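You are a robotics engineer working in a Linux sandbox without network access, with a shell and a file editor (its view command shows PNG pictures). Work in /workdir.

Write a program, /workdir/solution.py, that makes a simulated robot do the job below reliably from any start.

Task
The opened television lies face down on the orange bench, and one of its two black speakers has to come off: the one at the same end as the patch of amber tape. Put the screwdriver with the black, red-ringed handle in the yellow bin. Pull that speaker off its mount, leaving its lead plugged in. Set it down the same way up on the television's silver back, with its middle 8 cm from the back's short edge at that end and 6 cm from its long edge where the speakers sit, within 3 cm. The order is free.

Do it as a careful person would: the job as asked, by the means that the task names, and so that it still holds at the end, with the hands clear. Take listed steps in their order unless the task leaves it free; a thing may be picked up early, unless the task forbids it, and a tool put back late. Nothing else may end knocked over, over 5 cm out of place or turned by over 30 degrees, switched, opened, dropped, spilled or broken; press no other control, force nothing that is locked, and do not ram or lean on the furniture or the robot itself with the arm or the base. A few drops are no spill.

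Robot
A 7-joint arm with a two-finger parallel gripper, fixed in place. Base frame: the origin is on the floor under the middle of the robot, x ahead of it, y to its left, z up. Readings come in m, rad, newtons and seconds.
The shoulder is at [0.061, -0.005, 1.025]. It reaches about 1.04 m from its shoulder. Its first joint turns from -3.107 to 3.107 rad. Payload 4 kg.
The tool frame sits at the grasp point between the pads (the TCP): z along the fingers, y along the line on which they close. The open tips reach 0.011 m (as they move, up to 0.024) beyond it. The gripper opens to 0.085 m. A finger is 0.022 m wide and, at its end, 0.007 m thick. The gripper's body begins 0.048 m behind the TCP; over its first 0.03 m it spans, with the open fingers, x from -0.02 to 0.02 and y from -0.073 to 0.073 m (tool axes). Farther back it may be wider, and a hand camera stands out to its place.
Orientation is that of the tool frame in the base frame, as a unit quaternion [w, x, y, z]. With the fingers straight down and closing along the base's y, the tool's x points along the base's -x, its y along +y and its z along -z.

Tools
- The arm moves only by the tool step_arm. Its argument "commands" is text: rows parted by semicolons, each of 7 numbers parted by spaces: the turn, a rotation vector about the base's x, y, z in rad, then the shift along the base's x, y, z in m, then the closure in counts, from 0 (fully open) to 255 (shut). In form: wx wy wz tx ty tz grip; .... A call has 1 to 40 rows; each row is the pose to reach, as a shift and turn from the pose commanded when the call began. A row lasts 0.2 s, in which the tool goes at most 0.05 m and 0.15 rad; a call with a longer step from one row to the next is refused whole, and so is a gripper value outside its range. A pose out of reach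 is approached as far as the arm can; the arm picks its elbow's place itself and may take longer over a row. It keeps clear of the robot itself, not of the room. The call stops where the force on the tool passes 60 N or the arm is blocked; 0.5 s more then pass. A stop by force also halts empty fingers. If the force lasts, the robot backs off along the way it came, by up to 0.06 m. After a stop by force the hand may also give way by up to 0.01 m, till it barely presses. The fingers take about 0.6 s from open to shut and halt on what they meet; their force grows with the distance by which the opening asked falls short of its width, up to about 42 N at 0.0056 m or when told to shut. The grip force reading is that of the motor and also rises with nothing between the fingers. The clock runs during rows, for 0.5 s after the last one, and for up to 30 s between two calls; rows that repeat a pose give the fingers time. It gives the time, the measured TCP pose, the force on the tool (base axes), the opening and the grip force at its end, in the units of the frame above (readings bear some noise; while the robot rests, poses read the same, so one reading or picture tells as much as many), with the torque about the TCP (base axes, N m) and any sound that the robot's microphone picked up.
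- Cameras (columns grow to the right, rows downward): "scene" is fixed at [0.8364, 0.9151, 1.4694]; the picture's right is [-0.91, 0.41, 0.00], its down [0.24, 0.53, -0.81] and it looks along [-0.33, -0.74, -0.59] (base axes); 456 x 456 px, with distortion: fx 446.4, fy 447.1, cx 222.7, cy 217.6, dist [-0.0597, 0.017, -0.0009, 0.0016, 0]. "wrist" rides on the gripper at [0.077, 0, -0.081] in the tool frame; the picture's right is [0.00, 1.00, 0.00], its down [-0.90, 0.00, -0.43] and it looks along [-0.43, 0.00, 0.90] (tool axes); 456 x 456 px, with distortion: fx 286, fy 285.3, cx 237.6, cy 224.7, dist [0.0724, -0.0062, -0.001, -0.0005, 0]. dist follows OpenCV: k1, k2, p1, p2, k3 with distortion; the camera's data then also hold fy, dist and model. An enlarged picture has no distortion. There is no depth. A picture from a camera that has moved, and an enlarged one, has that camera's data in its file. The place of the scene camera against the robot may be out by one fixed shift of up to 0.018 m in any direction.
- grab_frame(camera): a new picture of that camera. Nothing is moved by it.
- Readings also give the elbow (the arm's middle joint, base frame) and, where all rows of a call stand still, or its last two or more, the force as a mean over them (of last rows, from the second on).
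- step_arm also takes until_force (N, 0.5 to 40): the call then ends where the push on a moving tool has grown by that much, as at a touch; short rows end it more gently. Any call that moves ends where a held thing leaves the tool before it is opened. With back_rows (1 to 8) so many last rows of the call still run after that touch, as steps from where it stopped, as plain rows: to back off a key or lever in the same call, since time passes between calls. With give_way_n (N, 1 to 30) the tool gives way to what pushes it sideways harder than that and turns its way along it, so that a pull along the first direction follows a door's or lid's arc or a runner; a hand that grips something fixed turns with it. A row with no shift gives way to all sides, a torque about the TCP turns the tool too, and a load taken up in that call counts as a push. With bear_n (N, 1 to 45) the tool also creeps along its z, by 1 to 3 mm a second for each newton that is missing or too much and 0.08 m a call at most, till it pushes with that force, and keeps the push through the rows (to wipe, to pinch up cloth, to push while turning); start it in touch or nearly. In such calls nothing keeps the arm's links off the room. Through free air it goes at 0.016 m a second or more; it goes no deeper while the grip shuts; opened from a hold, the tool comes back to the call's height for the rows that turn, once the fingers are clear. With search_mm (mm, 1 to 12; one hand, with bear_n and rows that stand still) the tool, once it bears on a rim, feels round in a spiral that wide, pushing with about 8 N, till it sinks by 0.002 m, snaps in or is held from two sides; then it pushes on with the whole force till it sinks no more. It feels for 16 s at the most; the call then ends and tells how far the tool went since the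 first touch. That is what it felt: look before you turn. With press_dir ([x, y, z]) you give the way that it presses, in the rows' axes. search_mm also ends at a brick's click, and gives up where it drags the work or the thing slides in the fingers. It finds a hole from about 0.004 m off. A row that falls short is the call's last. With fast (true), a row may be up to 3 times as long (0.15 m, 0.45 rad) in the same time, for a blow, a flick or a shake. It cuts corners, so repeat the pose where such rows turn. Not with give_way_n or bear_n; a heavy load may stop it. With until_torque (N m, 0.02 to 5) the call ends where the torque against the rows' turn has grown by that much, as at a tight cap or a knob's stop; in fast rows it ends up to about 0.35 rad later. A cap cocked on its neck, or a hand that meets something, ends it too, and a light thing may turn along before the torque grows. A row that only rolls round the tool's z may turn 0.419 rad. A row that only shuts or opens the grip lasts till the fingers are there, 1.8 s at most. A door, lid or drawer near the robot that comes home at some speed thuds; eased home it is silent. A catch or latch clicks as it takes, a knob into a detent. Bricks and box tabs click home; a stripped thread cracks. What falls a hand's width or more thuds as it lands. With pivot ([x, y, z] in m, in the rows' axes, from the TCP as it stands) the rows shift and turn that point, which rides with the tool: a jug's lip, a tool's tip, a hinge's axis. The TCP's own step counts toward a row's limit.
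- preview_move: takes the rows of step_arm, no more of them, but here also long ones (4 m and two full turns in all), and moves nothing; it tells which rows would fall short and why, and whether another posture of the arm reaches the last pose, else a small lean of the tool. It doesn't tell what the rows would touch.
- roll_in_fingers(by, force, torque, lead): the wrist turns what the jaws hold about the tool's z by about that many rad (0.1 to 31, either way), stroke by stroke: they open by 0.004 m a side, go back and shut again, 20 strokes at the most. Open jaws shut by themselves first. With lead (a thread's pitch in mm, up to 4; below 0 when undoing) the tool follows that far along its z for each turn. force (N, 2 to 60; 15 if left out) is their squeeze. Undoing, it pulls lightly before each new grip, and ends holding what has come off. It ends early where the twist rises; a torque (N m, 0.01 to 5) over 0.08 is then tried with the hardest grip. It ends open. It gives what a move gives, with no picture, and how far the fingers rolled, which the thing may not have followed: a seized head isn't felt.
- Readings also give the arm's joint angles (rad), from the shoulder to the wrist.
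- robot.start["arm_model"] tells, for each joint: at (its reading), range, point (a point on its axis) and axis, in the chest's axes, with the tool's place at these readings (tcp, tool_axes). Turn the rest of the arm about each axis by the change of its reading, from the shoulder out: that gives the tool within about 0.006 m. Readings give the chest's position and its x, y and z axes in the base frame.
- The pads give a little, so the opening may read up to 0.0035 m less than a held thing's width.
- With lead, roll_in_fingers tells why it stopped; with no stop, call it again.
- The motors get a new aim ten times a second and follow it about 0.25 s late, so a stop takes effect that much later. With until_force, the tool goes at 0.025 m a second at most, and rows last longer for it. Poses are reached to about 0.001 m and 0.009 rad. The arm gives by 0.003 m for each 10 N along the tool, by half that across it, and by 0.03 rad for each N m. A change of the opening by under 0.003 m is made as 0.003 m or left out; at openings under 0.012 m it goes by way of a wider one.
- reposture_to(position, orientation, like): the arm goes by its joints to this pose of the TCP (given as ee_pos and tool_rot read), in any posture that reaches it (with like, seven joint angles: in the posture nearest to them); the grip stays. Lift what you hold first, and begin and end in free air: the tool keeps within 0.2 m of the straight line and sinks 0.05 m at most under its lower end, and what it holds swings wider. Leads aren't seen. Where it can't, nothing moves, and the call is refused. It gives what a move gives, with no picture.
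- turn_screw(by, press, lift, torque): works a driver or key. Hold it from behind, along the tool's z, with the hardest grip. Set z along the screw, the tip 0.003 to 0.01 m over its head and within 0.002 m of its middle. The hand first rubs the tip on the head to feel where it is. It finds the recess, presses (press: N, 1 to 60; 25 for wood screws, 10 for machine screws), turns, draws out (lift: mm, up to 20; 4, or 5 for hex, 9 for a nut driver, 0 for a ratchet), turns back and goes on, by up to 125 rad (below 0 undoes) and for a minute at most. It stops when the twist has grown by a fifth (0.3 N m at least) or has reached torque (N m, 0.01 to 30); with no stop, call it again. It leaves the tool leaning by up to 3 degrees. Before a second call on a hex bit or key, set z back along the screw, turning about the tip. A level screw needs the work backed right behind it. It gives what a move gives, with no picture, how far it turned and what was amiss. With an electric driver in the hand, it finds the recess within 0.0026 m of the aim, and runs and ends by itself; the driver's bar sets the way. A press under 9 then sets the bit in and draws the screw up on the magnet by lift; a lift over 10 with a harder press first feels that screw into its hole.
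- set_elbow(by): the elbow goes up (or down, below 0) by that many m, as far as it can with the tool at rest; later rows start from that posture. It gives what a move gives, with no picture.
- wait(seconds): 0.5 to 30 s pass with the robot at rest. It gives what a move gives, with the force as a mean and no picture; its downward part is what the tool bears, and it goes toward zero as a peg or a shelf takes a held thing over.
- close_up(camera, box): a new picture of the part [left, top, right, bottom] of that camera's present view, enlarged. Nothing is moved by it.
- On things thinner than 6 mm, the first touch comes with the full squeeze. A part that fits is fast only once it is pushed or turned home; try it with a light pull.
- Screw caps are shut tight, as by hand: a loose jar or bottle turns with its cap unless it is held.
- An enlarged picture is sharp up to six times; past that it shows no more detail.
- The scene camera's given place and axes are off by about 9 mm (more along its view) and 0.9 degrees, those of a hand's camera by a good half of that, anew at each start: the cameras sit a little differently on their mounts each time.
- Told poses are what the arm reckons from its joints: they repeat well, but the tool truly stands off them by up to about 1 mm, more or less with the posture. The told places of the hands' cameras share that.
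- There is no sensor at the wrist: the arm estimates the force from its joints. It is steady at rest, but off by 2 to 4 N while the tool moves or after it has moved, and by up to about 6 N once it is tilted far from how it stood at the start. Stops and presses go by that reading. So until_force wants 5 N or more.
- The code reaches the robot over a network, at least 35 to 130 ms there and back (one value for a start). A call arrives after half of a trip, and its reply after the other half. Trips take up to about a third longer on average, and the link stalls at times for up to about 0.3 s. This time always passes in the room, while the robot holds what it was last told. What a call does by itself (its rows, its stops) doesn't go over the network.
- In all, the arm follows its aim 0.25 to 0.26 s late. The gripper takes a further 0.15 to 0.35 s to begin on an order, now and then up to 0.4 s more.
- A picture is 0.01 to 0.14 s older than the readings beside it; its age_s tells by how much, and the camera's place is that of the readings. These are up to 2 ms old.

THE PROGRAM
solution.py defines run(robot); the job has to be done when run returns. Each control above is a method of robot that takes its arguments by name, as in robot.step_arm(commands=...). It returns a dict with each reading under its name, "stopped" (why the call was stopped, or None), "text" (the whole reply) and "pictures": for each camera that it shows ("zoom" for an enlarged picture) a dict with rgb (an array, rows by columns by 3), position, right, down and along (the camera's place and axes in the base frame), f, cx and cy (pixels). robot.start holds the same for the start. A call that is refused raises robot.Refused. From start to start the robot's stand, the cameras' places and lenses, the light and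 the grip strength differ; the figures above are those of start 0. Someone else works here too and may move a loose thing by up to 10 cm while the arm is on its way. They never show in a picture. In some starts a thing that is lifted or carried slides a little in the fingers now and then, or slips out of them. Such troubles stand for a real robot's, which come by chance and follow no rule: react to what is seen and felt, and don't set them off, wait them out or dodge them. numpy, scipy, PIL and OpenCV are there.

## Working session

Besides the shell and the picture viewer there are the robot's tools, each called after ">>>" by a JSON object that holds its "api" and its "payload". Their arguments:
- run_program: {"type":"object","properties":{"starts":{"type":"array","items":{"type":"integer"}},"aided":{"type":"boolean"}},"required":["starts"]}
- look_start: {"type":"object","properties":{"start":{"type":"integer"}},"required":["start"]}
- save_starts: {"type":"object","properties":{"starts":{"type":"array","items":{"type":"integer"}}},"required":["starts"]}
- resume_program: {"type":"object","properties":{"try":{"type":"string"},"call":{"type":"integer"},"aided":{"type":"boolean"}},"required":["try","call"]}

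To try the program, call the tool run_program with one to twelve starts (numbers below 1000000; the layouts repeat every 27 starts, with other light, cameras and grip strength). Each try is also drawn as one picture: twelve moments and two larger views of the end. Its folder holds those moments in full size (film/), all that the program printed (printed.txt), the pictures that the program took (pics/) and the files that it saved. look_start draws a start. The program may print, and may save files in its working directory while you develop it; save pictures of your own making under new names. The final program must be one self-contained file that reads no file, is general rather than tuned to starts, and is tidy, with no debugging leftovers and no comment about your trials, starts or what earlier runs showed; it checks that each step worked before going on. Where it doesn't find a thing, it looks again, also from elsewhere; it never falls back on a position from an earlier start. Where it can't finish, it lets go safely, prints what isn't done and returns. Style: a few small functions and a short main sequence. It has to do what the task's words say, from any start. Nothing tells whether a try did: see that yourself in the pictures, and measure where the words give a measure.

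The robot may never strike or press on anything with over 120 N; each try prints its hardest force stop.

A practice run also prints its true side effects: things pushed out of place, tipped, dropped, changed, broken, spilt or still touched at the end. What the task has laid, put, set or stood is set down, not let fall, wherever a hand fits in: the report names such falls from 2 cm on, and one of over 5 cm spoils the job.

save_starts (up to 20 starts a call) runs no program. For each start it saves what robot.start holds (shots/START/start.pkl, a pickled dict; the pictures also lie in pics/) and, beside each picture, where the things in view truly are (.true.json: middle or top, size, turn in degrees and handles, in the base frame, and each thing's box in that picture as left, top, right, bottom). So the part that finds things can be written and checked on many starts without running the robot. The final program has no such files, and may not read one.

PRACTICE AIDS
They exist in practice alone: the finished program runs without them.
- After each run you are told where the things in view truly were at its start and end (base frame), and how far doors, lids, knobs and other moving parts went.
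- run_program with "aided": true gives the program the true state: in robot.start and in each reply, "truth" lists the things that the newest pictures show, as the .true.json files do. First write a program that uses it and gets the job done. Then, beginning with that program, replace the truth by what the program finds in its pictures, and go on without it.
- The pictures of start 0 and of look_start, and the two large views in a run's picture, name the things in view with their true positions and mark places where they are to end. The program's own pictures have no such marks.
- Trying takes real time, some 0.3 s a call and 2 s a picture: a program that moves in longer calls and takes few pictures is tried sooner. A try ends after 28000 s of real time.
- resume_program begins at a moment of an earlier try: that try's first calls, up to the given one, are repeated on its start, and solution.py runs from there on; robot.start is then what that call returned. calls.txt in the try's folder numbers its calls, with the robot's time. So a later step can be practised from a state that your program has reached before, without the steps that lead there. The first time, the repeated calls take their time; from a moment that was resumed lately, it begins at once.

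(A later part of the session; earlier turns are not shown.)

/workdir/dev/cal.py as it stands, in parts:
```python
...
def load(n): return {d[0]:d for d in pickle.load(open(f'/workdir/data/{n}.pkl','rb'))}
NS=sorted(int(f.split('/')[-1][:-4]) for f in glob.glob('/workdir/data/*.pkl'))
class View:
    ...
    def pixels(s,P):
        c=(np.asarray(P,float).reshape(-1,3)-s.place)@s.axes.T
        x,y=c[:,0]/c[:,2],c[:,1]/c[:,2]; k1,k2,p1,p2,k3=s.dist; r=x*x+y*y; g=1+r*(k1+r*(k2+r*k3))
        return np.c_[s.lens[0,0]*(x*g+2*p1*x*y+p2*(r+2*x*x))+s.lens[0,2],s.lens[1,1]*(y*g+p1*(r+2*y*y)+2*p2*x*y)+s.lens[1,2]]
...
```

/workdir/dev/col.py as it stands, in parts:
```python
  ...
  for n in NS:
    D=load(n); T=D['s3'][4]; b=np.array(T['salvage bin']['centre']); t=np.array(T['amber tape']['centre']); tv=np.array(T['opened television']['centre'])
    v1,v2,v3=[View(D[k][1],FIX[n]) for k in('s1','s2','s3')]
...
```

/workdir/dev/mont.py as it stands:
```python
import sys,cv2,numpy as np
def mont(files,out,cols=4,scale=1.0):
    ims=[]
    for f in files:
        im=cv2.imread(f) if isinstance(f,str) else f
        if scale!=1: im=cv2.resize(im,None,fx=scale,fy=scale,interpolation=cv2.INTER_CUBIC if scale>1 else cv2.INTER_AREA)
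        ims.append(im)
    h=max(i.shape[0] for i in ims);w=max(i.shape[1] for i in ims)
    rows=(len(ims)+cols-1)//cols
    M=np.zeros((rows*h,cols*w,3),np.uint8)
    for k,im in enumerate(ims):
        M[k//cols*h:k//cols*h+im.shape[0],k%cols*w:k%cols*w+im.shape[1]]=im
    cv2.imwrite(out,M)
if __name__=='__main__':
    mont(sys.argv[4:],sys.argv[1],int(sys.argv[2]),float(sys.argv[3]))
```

View /workdir/dev/m0.png

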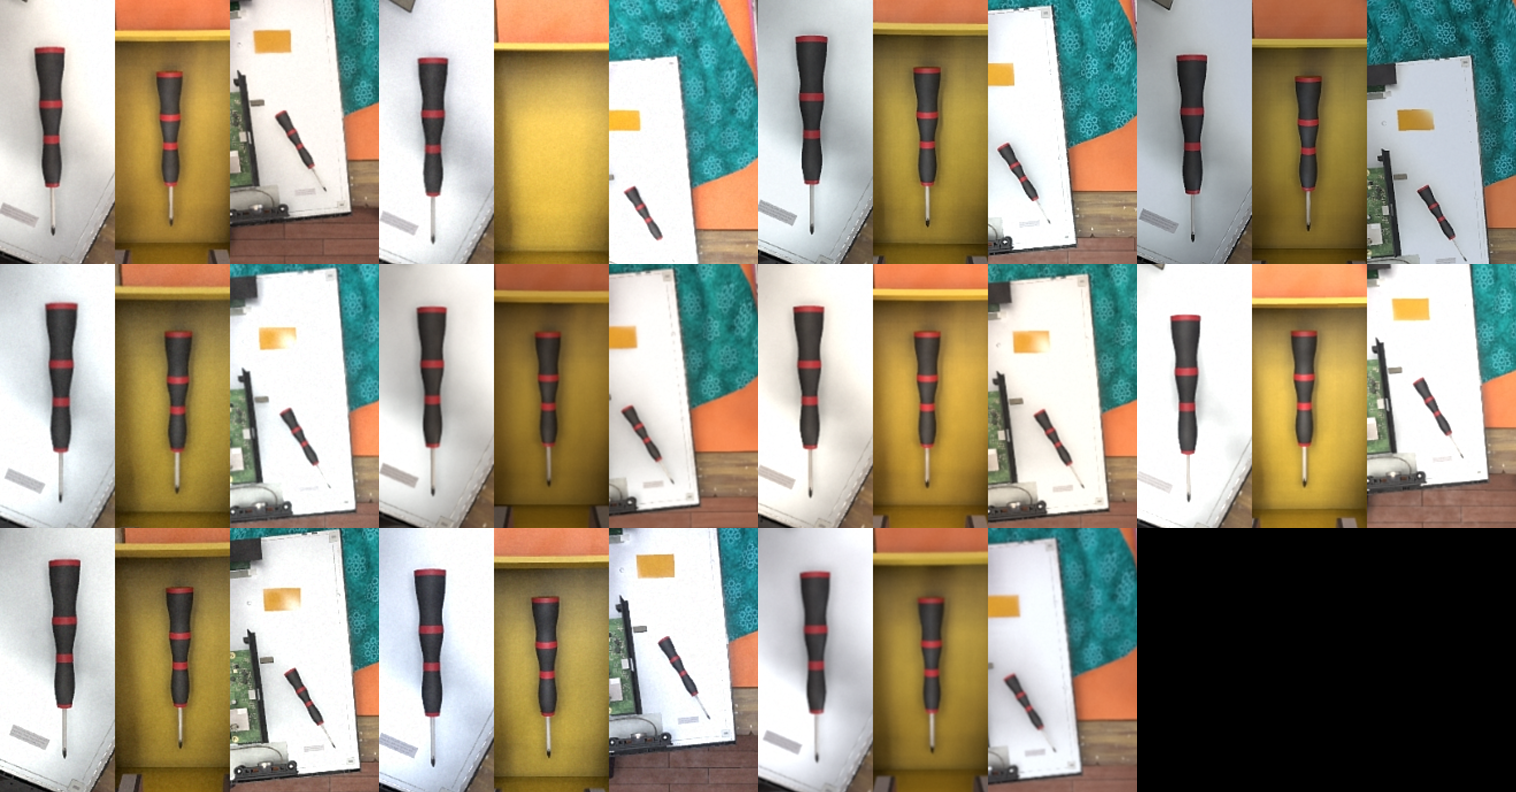

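```bash
cd /workdir; sed -i "s/t=np.array(T\['amber tape'\]\['centre'\]);/t=b+[.124,.409,-.017];/" dev/col.py; python3 dev/col.py; python3 - <<'E'
import sys; sys.path.insert(0,'/workdir/dev')
from col import *
from mont import mont
def top(v,c,yaw,hx,hy,res):
    X,Y=np.meshgrid(np.arange(-hx,hx,res),np.arange(-hy,hy,res)); a=np.radians(yaw)
    P=np.stack([c[0]+X*np.cos(a)-Y*np.sin(a),c[1]+X*np.sin(a)+Y*np.cos(a),X*0+c[2]],-1)
    m=v.pixels(P).reshape(*X.shape,2).astype(np.float32); return cv2.remap(v.rgb,m,None,cv2.INTER_CUBIC)
def grid(im,res):
    im=np.ascontiguousarray((255*(im/255)**0.7).astype(np.uint8)[...,::-1]); h,w=im.shape[:2]
    for k in range(-7,8):
        x=int(w/2+k*0.01/res); cv2.line(im,(x,0),(x,h),(255,255,0) if k==0 else (0,160,0),1)
        y=int(h/2+k*0.01/res); cv2.line(im,(0,y),(w,y),(255,255,0) if k==0 else (0,160,0),1)
    return im
ims=[]
for n in (12,):
    D=load(n)
    for k in ('sp185z','end185z'):
        t=D[k][4]['right speaker']; ims.append(grid(top(View(D[k][1],FIX[n]),np.array(t['centre'])+[0,0,.009],t['yaw']+0,.07,.022,.000125),.000125))
    t=D['sd0'][4]['black cross-head screwdriver']; ims.append(grid(top(View(D['sd0'][1],FIX[n]),np.array(t['centre'])+[0,0,.002],t['yaw'],.07,.02,.000125),.000125))
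mont(ims,'dev/m0.png',1,1)
E
```

```text
tape | bin | bench | wood | silver
10 h 35- 36 s67-75 v89- 92 | h 37- 41 s58-84 v45- 93 | h 23- 25 s55-59 v98-100 | h 22- 31 s36-44 v55- 74 | h-14- 18 s 3- 6 v67- 72
11 h 39- 42 s73-79 v98-100 | h 38- 44 s52-75 v43- 91 | h 19- 21 s64-67 v96-100 | h 21- 31 s31-44 v49- 63 | h-84-269 s 1- 3 v76- 86
12 h 39- 40 s71-77 v92- 95 | h 41- 45 s55-77 v38- 82 | h 19- 20 s64-69 v93- 96 | h 23- 32 s30-42 v45- 62 | h204-231 s 3- 5 v73- 79
13 h 38- 40 s49-76 v70- 75 | h 40- 46 s56-83 v30- 64 | h 20- 21 s56-62 v74- 76 | h 22- 33 s27-40 v32- 50 | h207-226 s 5- 7 v55- 60
14 h 36- 59 s 2-70 v95-100 | h 40- 45 s54-80 v32- 69 | h 19- 21 s65-70 v81- 85 | h 23- 33 s33-44 v38- 53 | h197-254 s 1- 4 v67- 72
17 h 35- 37 s73-80 v89- 90 | h 37- 41 s61-85 v33- 72 | h 19- 20 s70-73 v89- 90 | h 23- 30 s42-52 v43- 56 | h 10- 24 s 5- 7 v63- 68
19 h 34- 53 s17-74 v94-100 | h 37- 41 s61-84 v47- 95 | h 23- 25 s60-66 v99-100 | h 23- 30 s41-50 v55- 73 | h 17- 29 s 8- 9 v72- 76
20 h 39- 40 s64-71 v99-100 | h 39- 43 s53-82 v48- 96 | h 22- 24 s63-67 v99-100 | h 23- 31 s34-47 v51- 71 | h-11- 32 s 1- 4 v75- 80
24 h 34- 44 s18-71 v87-100 | h 40- 45 s55-81 v34- 72 | h 19- 21 s66-71 v83- 87 | h 23- 33 s34-47 v38- 55 | h-75-269 s 0- 3 v63- 69
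25 h 36- 38 s61-68 v86- 89 | h 41- 46 s42-81 v33- 73 | h 17- 19 s63-68 v80- 84 | h 19- 31 s24-40 v35- 55 | h217-232 s 9-12 v62- 68
29 h 37- 38 s71-77 v85- 87 | h 39- 44 s58-79 v33- 71 | h 18- 19 s65-70 v84- 86 | h 22- 30 s32-43 v41- 55 | h247-263 s 3- 5 v68- 73
```

View /workdir/dev/m0.png

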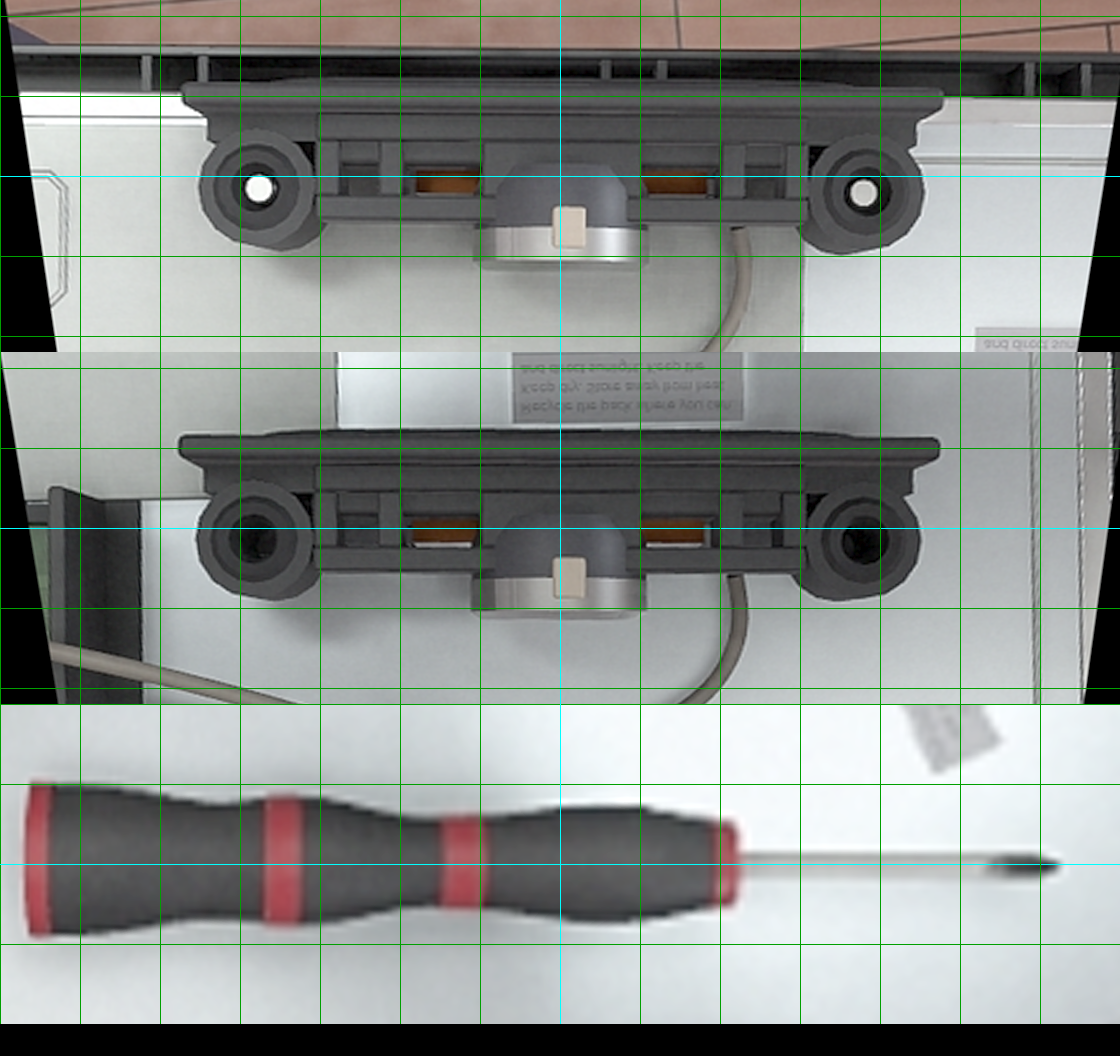

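```bash
cd /workdir; python3 - <<'E'
import sys; sys.path.insert(0,'/workdir/dev')
from col import *
for n in NS:
    D=load(n); o=[]
    for k,nm in (('sdheld','black cross-head screwdriver'),('bin','black cross-head screwdriver'),('spheld','right speaker')):
        d=D[k]; w,x,y,z=d[3]; R=Rot.from_quat([x,y,z,w]); t=d[4][nm]
        o.append(f"{np.round(R.inv().apply(np.array(t['centre'])-d[2])*1e3).astype(int)} tilt {t['tilt']}")
    print(n,*o)
E
grep -h "0.82 \]" runs/009_start*/log.txt | sed -E 's/.* p=(\[[^]]*\]).*/\1/' | tr '\n' ' '; grep -h "0.8  *\]" runs/009_start*/log.txt | sed -E 's/.* p=(\[[^]]*\]).*/\1/' | tr '\n' ' '
```

```text
10 [-20   1  18] tilt 2 [-20   0  19] tilt 2 [ 0  0 13] tilt 0
11 [ -9  -8 114] tilt 46 [359 -27 174] tilt 45 [ 0  0 40] tilt 0
12 [-20   0  17] tilt 2 [-20   0  18] tilt 2 [-1  0 13] tilt 0
13 [-20   0  17] tilt 2 [-19   0  18] tilt 2 [-1 -1 22] tilt 2
14 [-20   0  18] tilt 2 [-19   0  18] tilt 2 [ 0 -1 14] tilt 0
17 [-20   0  19] tilt 2 [-20   0  18] tilt 2 [ 0  0 12] tilt 0
19 [-20   1  18] tilt 2 [-20  -1  18] tilt 2 [ 1  0 12] tilt 0
20 [-20   0  17] tilt 2 [-20   1  18] tilt 2 [ 1  0 11] tilt 0
24 [-20  -1  17] tilt 2 [-19   0  17] tilt 2 [ 1  0 13] tilt 0
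25 [-20   0  17] tilt 2 [-19   0  17] tilt 2 [ 0 -1 13] tilt 0
29 [-19   1  17] tilt 2 [-21   1  17] tilt 2 [-1  1 11] tilt 0
[0.402, 0.2568, 0.8235] [0.4509, 0.258, 0.823] [0.401, 0.2073, 0.8234] [0.4511, 0.2067, 0.824] [0.4507, 0.2568, 0.8234] [0.4512, 0.2063, 0.823] [0.501, 0.2057, 0.8226] [0.4507, 0.2069, 0.823] [0.5021, 0.207, 0.8234] [0.4515, 0.2571, 0.8223] [0.5195, -0.16, 0.8069] [0.5703, -0.1604, 0.8073] [0.5209, -0.2099, 0.8072] [0.5712, -0.2095, 0.8083] [0.5705, -0.1597, 0.808] [0.5704, -0.2096, 0.8075] [0.6211, -0.2083, 0.8073] [0.571, -0.2089, 0.8076] [0.6199, -0.2094, 0.8071] [0.5702, -0.1603, 0.8073] 
```

```bash
cd /workdir; cat > dev/part1.py <<'E'
"""Lay the screwdriver in the yellow bin and move one speaker onto the television's back."""
import itertools
from collections import namedtuple

import cv2
import numpy as np
from scipy.optimize import least_squares
from scipy.spatial.transform import Rotation

UP = np.array([0.0, 0.0, 1.0])
CLEAR_ROWS = 265                # the fingers stay below this row of the hand's picture

# Sizes of the things, in m.
BACK_SIZE, TV_THICKNESS = (0.545, 0.336), 0.018
BIN_SIZE, BIN_HEIGHT = (0.176, 0.124), 0.075
RINGS = np.array([0.0, 0.0303, 0.053, 0.0855])      # the red rings, from the handle's butt
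SPEAKER_TOP = 0.024             # over what it stands on

# A thing's middle and the level unit vector along it.
Thing = namedtuple('Thing', 'place axis')


def heading(angle):
    return np.array([np.cos(angle), np.sin(angle), 0.0])


def apart(a, b):
    """Level distance between two points."""
    return np.linalg.norm((a - b)[:2])


# ---------------------------------------------------------------- seeing

class View:
    """A picture of the hand's camera, freed of distortion."""

    def __init__(self, picture, fix=np.zeros(7)):
        self.told = picture
        self.lens = np.array([[picture['f'], 0, picture['cx']],
                              [0, picture['fy'], picture['cy']], [0, 0, 1]])
        self.rgb = cv2.undistort(picture['rgb'], self.lens, np.array(picture['dist']))
        self.clear = cv2.undistort(np.full_like(picture['rgb'][..., 0], 255), self.lens,
                                   np.array(picture['dist'])) == 255
        self.clear[CLEAR_ROWS:] = False
        smooth = cv2.GaussianBlur(self.rgb.astype(np.float32) / 255, (0, 0), 0.7)
        self.hue, self.sat, self.val = cv2.split(cv2.cvtColor(smooth, cv2.COLOR_RGB2HSV))
        self.correct(fix)

    def correct(self, fix):
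        """Apply the camera's error on its mount: a turn, a shift and a share of its focus."""
        axes = np.array([self.told['right'], self.told['down'], self.told['along']])
        self.place = self.told['position'] + fix[3:6] @ axes
        self.project = (self.lens @ np.diag([1, 1, 1 - fix[6]])
                        @ Rotation.from_rotvec(fix[:3]).as_matrix() @ axes)

    def rays(self, pixels):
        rays = np.c_[pixels, np.ones(len(pixels))] @ np.linalg.inv(self.project).T
        return rays / np.linalg.norm(rays, axis=1, keepdims=True)

    def on_level(self, pixels, level):
        rays = self.rays(pixels)
        return self.place + rays * (level - self.place[2]) / rays[:, 2:]

    def from_above(self, image, middle, axis, size, cell):
        """Lay an image of this view on a level map; its columns run along axis."""
        steps = cell * np.array([axis, np.cross(UP, axis)])
        corner = middle - (np.array(size) - 1) / 2 @ steps
        warp = self.project @ np.c_[steps.T, corner - self.place]
        return cv2.warpPerspective(image.astype(np.float32), warp, size,
                                   flags=cv2.INTER_LINEAR | cv2.WARP_INVERSE_MAP)

    def silver(self):
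        return (self.sat < 0.22) & (self.val > 0.42)

    def yellow(self):
        return (self.hue > 31) & (self.hue < 60) & (self.sat > 0.48) & (self.val > 0.12)


def calibrate(views):
    """The camera's error on its mount that makes rays to the same spots meet best."""
    sift = cv2.SIFT_create(contrastThreshold=0.015, enable_precise_upscale=True)
    spots = [(view, *sift.detectAndCompute(view.rgb, np.uint8(view.clear))) for view in views]
    pairs = []
    for (a, at_a, looks_a), (b, at_b, looks_b) in itertools.combinations(spots, 2):
        same = [m for m, n in cv2.BFMatcher().knnMatch(looks_a, looks_b, k=2)
                if m.distance < 0.75 * n.distance]
        if same:
            pairs.append((a, [at_a[m.queryIdx].pt for m in same],
                          b, [at_b[m.trainIdx].pt for m in same]))
    usual = np.array([0.005] * 3 + [0.003] * 3 + [0.005])

    def misfit(shares, tolerance):
        for view in views:
            view.correct(shares * usual)
        misses = [shares]
        for a, in_a, b, in_b in pairs:
            ray_a, ray_b, base = a.rays(in_a), b.rays(in_b), b.place - a.place
            normal_a, normal_b = np.cross(base, ray_a), np.cross(base, ray_b)
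            angle = (normal_a * ray_b).sum(1) / np.linalg.norm(np.c_[normal_a, normal_b], axis=1)
            misses.append(np.tanh(angle / tolerance))
        return np.concatenate(misses)

    shares = np.zeros(7)
    for tolerance in (0.02, 0.006, 0.003):
        shares = least_squares(misfit, shares, args=(tolerance,)).x
    return shares * usual


def outlines(mask):
    """The outlines of a mask's patches, the largest first."""
    found, _ = cv2.findContours(np.uint8(mask), cv2.RETR_EXTERNAL, cv2.CHAIN_APPROX_NONE)
    return [line[:, 0] for line in sorted(found, key=cv2.contourArea, reverse=True)]


def rectangle(points):
    """The smallest rectangle round level points, with its length and width."""
    middle, size, degrees = cv2.minAreaRect(np.float32(points[:, :2]))
    axis = heading(np.radians(degrees + 90 * (size[1] > size[0])))
    return Thing(np.array([*middle, points[0, 2]]), axis), np.sort(size)[::-1]


def find_back(views):
    """The television's silver back; its axis points to the end with the amber tape."""
    middle, size, cell = np.array([0.6, 0.1, 0.0]), (400, 640), 0.0025

    def votes(masks, level):
        seen, said = (sum(view.from_above(image & view.clear, middle + level * UP, heading(0),
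                                          size, cell) for view, image in zip(views, images))
                      for images in ([True] * len(views), masks))
        return said / np.maximum(seen, 0.5), np.maximum(seen - 1, 0)

    def discord(level):
        share, weight = votes(silver, level)
        return 1 - (weight * share ** 2).sum() / ((weight * share).sum() + 1)

    silver = [view.silver() for view in views]
    level = min(np.arange(0.6, 1.0, 0.02), key=discord)
    level = min(level + np.arange(-0.016, 0.017, 0.002), key=discord)
    amber = votes([view.yellow() for view in views], level)[0] > 0.4
    plain = cv2.morphologyEx(np.uint8(votes(silver, level)[0] > 0.5) | amber, cv2.MORPH_OPEN,
                             np.ones((3, 3)))
    for outline in outlines(plain)[:3]:
        points = middle + level * UP + cell * np.c_[outline - (np.array(size) - 1) / 2,
                                                    np.zeros(len(outline))]
        back, extent = rectangle(points)
        inside = cv2.fillPoly(np.zeros_like(plain), [outline], 1) > 0
        tape = outlines(amber & inside)
        if np.abs(extent - BACK_SIZE).max() < 0.025 and tape and cv2.contourArea(tape[0]) > 50:
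            to_tape = tape[0].mean(0) - cv2.minAreaRect(outline)[0]
            print(extent, cv2.contourArea(tape[0]), end=' ')
            return Thing(back.place, back.axis * np.sign(to_tape @ back.axis[:2]))
    return None


def find_bin(view, rim):
    """The bin's rim. Its low side looks wrong from afar, so its nearer end is trusted."""
    for outline in outlines(view.yellow())[:1]:
        box, (length, width) = rectangle(view.on_level(outline, rim))
        whole = outline.min() > 8 and outline[:, 0].max() < view.rgb.shape[1] - 9
        print(round(length, 4), round(width, 4), whole, end=' ')
        if whole and abs(width - BIN_SIZE[1]) < 0.012 and abs(length - BIN_SIZE[0]) < 0.04:
            near = box.axis * np.sign((view.place - box.place) @ box.axis)
            return Thing(box.place + near * (length - BIN_SIZE[0]) / 2, box.axis)
    return None


def find_screwdriver(view):
    """Four red rings in a row with black between: the butt's place, the axis to the tip."""
    red, green, blue = cv2.split(cv2.GaussianBlur(view.rgb.astype(np.float32), (0, 0), 0.8))
    redness = (red + blue - 2 * green - np.abs(green - blue)) / (red + 60)
    rings = []
    for outline in outlines((redness > 0.2) & ((view.hue < 9) | (view.hue > 335)))[:40]:
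        rings.append(outline.mean(0))
    rings = np.array(rings).reshape(-1, 2)
    best, best_error = None, 0.04
    for butt, front in itertools.permutations(rings, 2):
        ends = view.on_level([butt, front], view.place[2] - 1) - view.place
        depth = RINGS[-1] / apart(*ends)
        if not 0.08 < depth < 0.6:
            continue
        line = ends[0] + np.outer(RINGS / RINGS[-1], ends[1] - ends[0])
        between = (line[1:] + line[:-1]) / 2
        at, gaps = ((p @ view.project.T)[:, :2] / (p @ view.project.T)[:, 2:] for p in (line, between))
        error = np.linalg.norm(at[:, None] - rings, axis=2).min(1).max() / np.linalg.norm(butt - front)
        black = view.val[tuple(np.int32(gaps.round()).T[::-1])].max() < 0.42
        if black and error < best_error:
            best_error = error
            best = Thing(view.place + depth * ends[0], (ends[1] - ends[0]) * depth / RINGS[-1])
    return best
E
cat > dev/t1.py <<'E'
import sys,time; sys.path.insert(0,'/workdir/dev')
from cal import load,NS,pickle
from part1 import *
FIX={}
for n in NS:
    D=load(n); t=time.time()
    V=[View(D[k][1]) for k in ('start','s1','s2','s3','s4')]
    fix=FIX[n]=calibrate(V)
    for v in V: v.correct(fix)
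    t1=time.time(); b=find_back(V); tv=D['s3'][4]['opened television']
    print(n,'%.1f %.1f'%(t1-t,time.time()-t1),b and (np.round((b.place-tv['centre'])*1e3,1),round(np.degrees(np.arctan2(b.axis[1],b.axis[0])),2)))
pickle.dump(FIX,open('dev/fix.pkl','wb'))
E
python3 dev/t1.py; cat > dev/t2.py <<'E'
import sys,time,io,contextlib; sys.path.insert(0,'/workdir/dev')
from cal import load,NS,pickle
from part1 import *
FIX=pickle.load(open('dev/fix.pkl','rb'))
for n in NS:
    D=load(n); o=[]
    for k in ('s1','s2','sd0','sd1','sdheld','inbin','sp185z'):
        if k[-1]=='z': continue
        s=find_screwdriver(View(D[k][1],FIX[n])); t=D[k][4]['black cross-head screwdriver']
        o.append('None' if s is None else '%s %.0f'%(np.round((s.place+0.063*s.axis-t['centre'])*1e3).astype(int),np.degrees(np.arctan2(s.axis[1],s.axis[0]))-t['yaw']))
    print(n,*o,sep=' | ')
for n in NS:
    D=load(n); print(n,end=' ')
    for k in ('s1','bin','inbin'):
        s=find_bin(View(D[k][1],FIX[n]),0.855); t=D[k][4]['salvage bin']
        print('None' if s is None else '%s %.0f'%(np.round((s.place-t['centre'])[:2]*1e3).astype(int),np.degrees(np.arctan2(s.axis[1],s.axis[0]))),end=' | ')
    print()
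E
python3 dev/t2.py
```

```text
[0.54643488 0.33693025] 197.5 10 2.6 2.6 (array([ 1. , -0.7, -3. ]), np.float64(-84.53))
[0.55138481 0.34713405] 191.0 11 2.7 2.4 (array([-3.5, -2.4,  3. ]), np.float64(-84.41))
[0.54571968 0.33894193] 197.5 12 2.1 2.3 (array([-2. , -1.5, -1. ]), np.float64(-84.53))
[0.54378867 0.33226672] 198.5 13 2.0 2.1 (array([-0.1, -3.7,  3. ]), np.float64(-84.6))
[0.54913592 0.34199584] 187.5 14 2.5 2.2 (array([-2.5, -0.9,  5. ]), np.float64(-84.49))
[0.5466398  0.33841902] 189.5 17 2.4 1.9 (array([-0.9,  0.2, -3. ]), np.float64(-84.47))
[0.54671681 0.34316981] 200.0 19 2.2 2.1 (array([-4.5, -0.3, -1. ]), np.float64(-84.32))
[0.54871917 0.34312898] 185.0 20 2.3 1.8 (array([-2.1, -2.4, -1. ]), np.float64(-84.51))
[0.54681814 0.33936712] 191.5 24 2.0 1.8 (array([-1.3, -3.8,  1. ]), np.float64(-84.62))
[0.54842019 0.33656663] 192.0 25 2.1 2.1 (array([-0.5, -1.8,  3. ]), np.float64(-84.81))
[0.54636043 0.33785412] 188.5 29 2.0 2.2 (array([-3.1, -2.7, -1. ]), np.float64(-84.53))
10 | [39 17  7] 181 | [ 5  2 -5] -0 | [ 2  2 -3] 0 | [ 1  1 -3] 1 | [37 21 -1] 180 | [ 2  1 -7] 0
11 | [ 5 -1  6] 2 | None | [3 1 2] 0 | [2 0 2] 0 | [ 2 -1  1] -0 | None
12 | [ 3 -6 10] -0 | [ 3  2 -1] 1 | [2 1 3] 0 | [0 1 2] 0 | [37 22  4] 179 | [ 0  0 -1] -0
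13 | [ 2 -2  6] 1 | [ 1  0 -5] 0 | [ 1 -1  2] 0 | [ 0 -1  1] 0 | [36 20  4] 179 | [ 0 -1 -2] 0
14 | [ 2 -5 17] 2 | [ 3  2 -1] -0 | [3 0 8] 1 | [ 2 -1  8] 0 | [38 20 11] 180 | [ 2 -1  5] 0
17 | [ 3 -6 10] 2 | [ 3  3 -6] 1 | [ 1  1 -2] 1 | [-1  1 -2] 0 | [0 1 1] 0 | [ 0  0 -5] -0
19 | [ 3 -2  6] 2 | [  3   3 -10] -1 | [0 2 0] 1 | [-1  2  0] 0 | [35 22  3] 180 | [-1  1 -3] 0
20 | None | [ 4  0 -2] -0 | [3 0 0] 0 | [ 1 -1  1] 0 | [37 20  3] 179 | [ 1  0 -3] -0
24 | [ 3 -6  9] 1 | [ 3 -1 -2] 1 | [ 3 -2  3] 0 | [ 1 -2  3] 0 | [36 19  5] 179 | [ 0 -2 -1] -1
25 | [ 2 -9 19] 2 | [4 0 8] -2 | [4 1 6] 1 | [2 0 5] 0 | [38 21  8] 180 | [2 0 2] -0
29 | [ 2 -5  8] 2 | [ 2  2 -9] 1 | [ 0  0 -1] 0 | [-1 -2 -1] 0 | [-1 -1  2] 0 | [-1 -1 -4] 0
10 0.1703 0.1327 True [-3  2] 90 | 0.153 0.1227 True [1 4] 90 | 0.1525 0.1225 True [1 2] 90 | 
11 0.1734 0.126 True [1 1] 90 | 0.1586 0.1263 True [2 4] 90 | 0.1566 0.1263 True [2 1] 90 | 
12 0.1727 0.1262 True [-1  2] 90 | 0.1541 0.1252 True [0 3] 90 | 0.1546 0.1252 True [0 1] 90 | 
13 0.1699 0.1259 True [-2  2] 89 | 0.1567 0.1247 True [0 3] 90 | 0.1539 0.1246 True [0 0] 90 | 
14 0.1741 0.1294 True [0 0] 89 | 0.1604 0.1296 True [1 2] 90 | 0.1595 0.1296 True [2 0] 90 | 
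17 0.2239 0.1319 True None | 0.1539 0.1239 True [-1  3] 90 | 0.1527 0.1237 True [-1  1] 90 | 
19 0.2165 0.1338 True None | 0.1555 0.125 True [-1  3] 90 | 0.1546 0.1248 True [-1  1] 90 | 
20 0.1935 0.1389 True None | 0.1566 0.1258 True [0 3] 90 | 0.1558 0.1256 True [0 0] 90 | 
24 0.1907 0.13 True [-3 -2] 89 | 0.1572 0.1263 True [0 0] 90 | 0.1559 0.1262 True [ 0 -1] 90 | 
25 0.1685 0.1313 True [-3 -2] 90 | 0.1556 0.1275 True [1 1] 89 | 0.1587 0.1274 True [1 0] 90 | 
29 0.1732 0.1261 True [-3  1] 89 | 0.1518 0.1243 True [-1  0] 90 | 0.1529 0.1242 True [-1 -1] 89 | 
```

```bash
cd /workdir && ls && ls dev dev/data data 2>/dev/null | head -80 && cat dev/part1.py
```

```text
data
dev
pics
runs
shots
solution.py
start0
data:
10.pkl
11.pkl
12.pkl
13.pkl
14.pkl
17.pkl
19.pkl
20.pkl
24.pkl
25.pkl
29.pkl

dev:
cal.py
col.py
fix.pkl
lib0.py
lib1.py
m0.png
m1.png
mont.py
part1.py
summ.py
t1.py
t2.py
"""Lay the screwdriver in the yellow bin and move one speaker onto the television's back."""
import itertools
from collections import namedtuple

import cv2
import numpy as np
from scipy.optimize import least_squares
from scipy.spatial.transform import Rotation

UP = np.array([0.0, 0.0, 1.0])
CLEAR_ROWS = 265                # the fingers stay below this row of the hand's picture

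# Sizes of the things, in m.
BACK_SIZE, TV_THICKNESS = (0.545, 0.336), 0.018
BIN_SIZE, BIN_HEIGHT = (0.176, 0.124), 0.075
RINGS = np.array([0.0, 0.0303, 0.053, 0.0855])      # the red rings, from the handle's butt
SPEAKER_TOP = 0.024             # over what it stands on

# A thing's middle and the level unit vector along it.
Thing = namedtuple('Thing', 'place axis')


def heading(angle):
    return np.array([np.cos(angle), np.sin(angle), 0.0])


def apart(a, b):
    """Level distance between two points."""
    return np.linalg.norm((a - b)[:2])


# ---------------------------------------------------------------- seeing

class View:
    """A picture of the hand's camera, freed of distortion."""

    def __init__(self, picture, fix=np.zeros(7)):
        self.told = picture
        self.lens = np.array([[picture['f'], 0, picture['cx']],
                              [0, picture['fy'], picture['cy']], [0, 0, 1]])
        self.rgb = cv2.undistort(picture['rgb'], self.lens, np.array(picture['dist']))
        self.clear = cv2.undistort(np.full_like(picture['rgb'][..., 0], 255), self.lens,
                                   np.array(picture['dist'])) == 255
        self.clear[CLEAR_ROWS:] = False
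        smooth = cv2.GaussianBlur(self.rgb.astype(np.float32) / 255, (0, 0), 0.7)
        self.hue, self.sat, self.val = cv2.split(cv2.cvtColor(smooth, cv2.COLOR_RGB2HSV))
        self.correct(fix)

    def correct(self, fix):
        """Apply the camera's error on its mount: a turn, a shift and a share of its focus."""
        axes = np.array([self.told['right'], self.told['down'], self.told['along']])
        self.place = self.told['position'] + fix[3:6] @ axes
        self.project = (self.lens @ np.diag([1, 1, 1 - fix[6]])
                        @ Rotation.from_rotvec(fix[:3]).as_matrix() @ axes)

    def rays(self, pixels):
        rays = np.c_[pixels, np.ones(len(pixels))] @ np.linalg.inv(self.project).T
        return rays / np.linalg.norm(rays, axis=1, keepdims=True)

    def on_level(self, pixels, level):
        rays = self.rays(pixels)
        return self.place + rays * (level - self.place[2]) / rays[:, 2:]

    def from_above(self, image, middle, axis, size, cell):
        """Lay an image of this view on a level map; its columns run along axis."""
        steps = cell * np.array([axis, np.cross(UP, axis)])
        corner = middle - (np.array(size) - 1) / 2 @ steps
        warp = self.project @ np.c_[steps.T, corner - self.place]
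        return cv2.warpPerspective(image.astype(np.float32), warp, size,
                                   flags=cv2.INTER_LINEAR | cv2.WARP_INVERSE_MAP)

    def silver(self):
        return (self.sat < 0.22) & (self.val > 0.42)

    def yellow(self):
        return (self.hue > 31) & (self.hue < 60) & (self.sat > 0.48) & (self.val > 0.12)


def calibrate(views):
    """The camera's error on its mount that makes rays to the same spots meet best."""
    sift = cv2.SIFT_create(contrastThreshold=0.015, enable_precise_upscale=True)
    spots = [(view, *sift.detectAndCompute(view.rgb, np.uint8(view.clear))) for view in views]
    pairs = []
    for (a, at_a, looks_a), (b, at_b, looks_b) in itertools.combinations(spots, 2):
        same = [m for m, n in cv2.BFMatcher().knnMatch(looks_a, looks_b, k=2)
                if m.distance < 0.75 * n.distance]
        if same:
            pairs.append((a, [at_a[m.queryIdx].pt for m in same],
                          b, [at_b[m.trainIdx].pt for m in same]))
    usual = np.array([0.005] * 3 + [0.003] * 3 + [0.005])

    def misfit(shares, tolerance):
        for view in views:
            view.correct(shares * usual)
        misses = [shares]
        for a, in_a, b, in_b in pairs:
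            ray_a, ray_b, base = a.rays(in_a), b.rays(in_b), b.place - a.place
            normal_a, normal_b = np.cross(base, ray_a), np.cross(base, ray_b)
            angle = (normal_a * ray_b).sum(1) / np.linalg.norm(np.c_[normal_a, normal_b], axis=1)
            misses.append(np.tanh(angle / tolerance))
        return np.concatenate(misses)

    shares = np.zeros(7)
    for tolerance in (0.02, 0.006, 0.003):
        shares = least_squares(misfit, shares, args=(tolerance,)).x
    return shares * usual


def outlines(mask):
    """The outlines of a mask's patches, the largest first."""
    found, _ = cv2.findContours(np.uint8(mask), cv2.RETR_EXTERNAL, cv2.CHAIN_APPROX_NONE)
    return [line[:, 0] for line in sorted(found, key=cv2.contourArea, reverse=True)]


def rectangle(points):
    """The smallest rectangle round level points, with its length and width."""
    middle, size, degrees = cv2.minAreaRect(np.float32(points[:, :2]))
    axis = heading(np.radians(degrees + 90 * (size[1] > size[0])))
    return Thing(np.array([*middle, points[0, 2]]), axis), np.sort(size)[::-1]


def find_back(views):
    """The television's silver back; its axis points to the end with the amber tape."""
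    middle, size, cell = np.array([0.6, 0.1, 0.0]), (400, 640), 0.0025

    def votes(masks, level):
        seen, said = (sum(view.from_above(image & view.clear, middle + level * UP, heading(0),
                                          size, cell) for view, image in zip(views, images))
                      for images in ([True] * len(views), masks))
        return said / np.maximum(seen, 0.5), np.maximum(seen - 1, 0)

    def discord(level):
        share, weight = votes(silver, level)
        return 1 - (weight * share ** 2).sum() / ((weight * share).sum() + 1)

    silver = [view.silver() for view in views]
    level = min(np.arange(0.6, 1.0, 0.02), key=discord)
    level = min(level + np.arange(-0.016, 0.017, 0.002), key=discord)
    amber = votes([view.yellow() for view in views], level)[0] > 0.4
    plain = cv2.morphologyEx(np.uint8(votes(silver, level)[0] > 0.5) | amber, cv2.MORPH_OPEN,
                             np.ones((3, 3)))
    for outline in outlines(plain)[:3]:
        points = middle + level * UP + cell * np.c_[outline - (np.array(size) - 1) / 2,
                                                    np.zeros(len(outline))]
        back, extent = rectangle(points)
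        inside = cv2.fillPoly(np.zeros_like(plain), [outline], 1) > 0
        tape = outlines(amber & inside)
        if np.abs(extent - BACK_SIZE).max() < 0.025 and tape and cv2.contourArea(tape[0]) > 50:
            to_tape = tape[0].mean(0) - cv2.minAreaRect(outline)[0]
            print(extent, cv2.contourArea(tape[0]), end=' ')
            return Thing(back.place, back.axis * np.sign(to_tape @ back.axis[:2]))
    return None


def find_bin(view, rim):
    """The bin's rim. Its low side looks wrong from afar, so its nearer end is trusted."""
    for outline in outlines(view.yellow())[:1]:
        box, (length, width) = rectangle(view.on_level(outline, rim))
        whole = outline.min() > 8 and outline[:, 0].max() < view.rgb.shape[1] - 9
        print(round(length, 4), round(width, 4), whole, end=' ')
        if whole and abs(width - BIN_SIZE[1]) < 0.012 and abs(length - BIN_SIZE[0]) < 0.04:
            near = box.axis * np.sign((view.place - box.place) @ box.axis)
            return Thing(box.place + near * (length - BIN_SIZE[0]) / 2, box.axis)
    return None


def find_screwdriver(view):
    """Four red rings in a row with black between: the butt's place, the axis to the tip."""
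    red, green, blue = cv2.split(cv2.GaussianBlur(view.rgb.astype(np.float32), (0, 0), 0.8))
    redness = (red + blue - 2 * green - np.abs(green - blue)) / (red + 60)
    rings = []
    for outline in outlines((redness > 0.2) & ((view.hue < 9) | (view.hue > 335)))[:40]:
        rings.append(outline.mean(0))
    rings = np.array(rings).reshape(-1, 2)
    best, best_error = None, 0.04
    for butt, front in itertools.permutations(rings, 2):
        ends = view.on_level([butt, front], view.place[2] - 1) - view.place
        depth = RINGS[-1] / apart(*ends)
        if not 0.08 < depth < 0.6:
            continue
        line = ends[0] + np.outer(RINGS / RINGS[-1], ends[1] - ends[0])
        between = (line[1:] + line[:-1]) / 2
        at, gaps = ((p @ view.project.T)[:, :2] / (p @ view.project.T)[:, 2:] for p in (line, between))
        error = np.linalg.norm(at[:, None] - rings, axis=2).min(1).max() / np.linalg.norm(butt - front)
        black = view.val[tuple(np.int32(gaps.round()).T[::-1])].max() < 0.42
        if black and error < best_error:
            best_error = error
            best = Thing(view.place + depth * ends[0], (ends[1] - ends[0]) * depth / RINGS[-1])
    return best
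```

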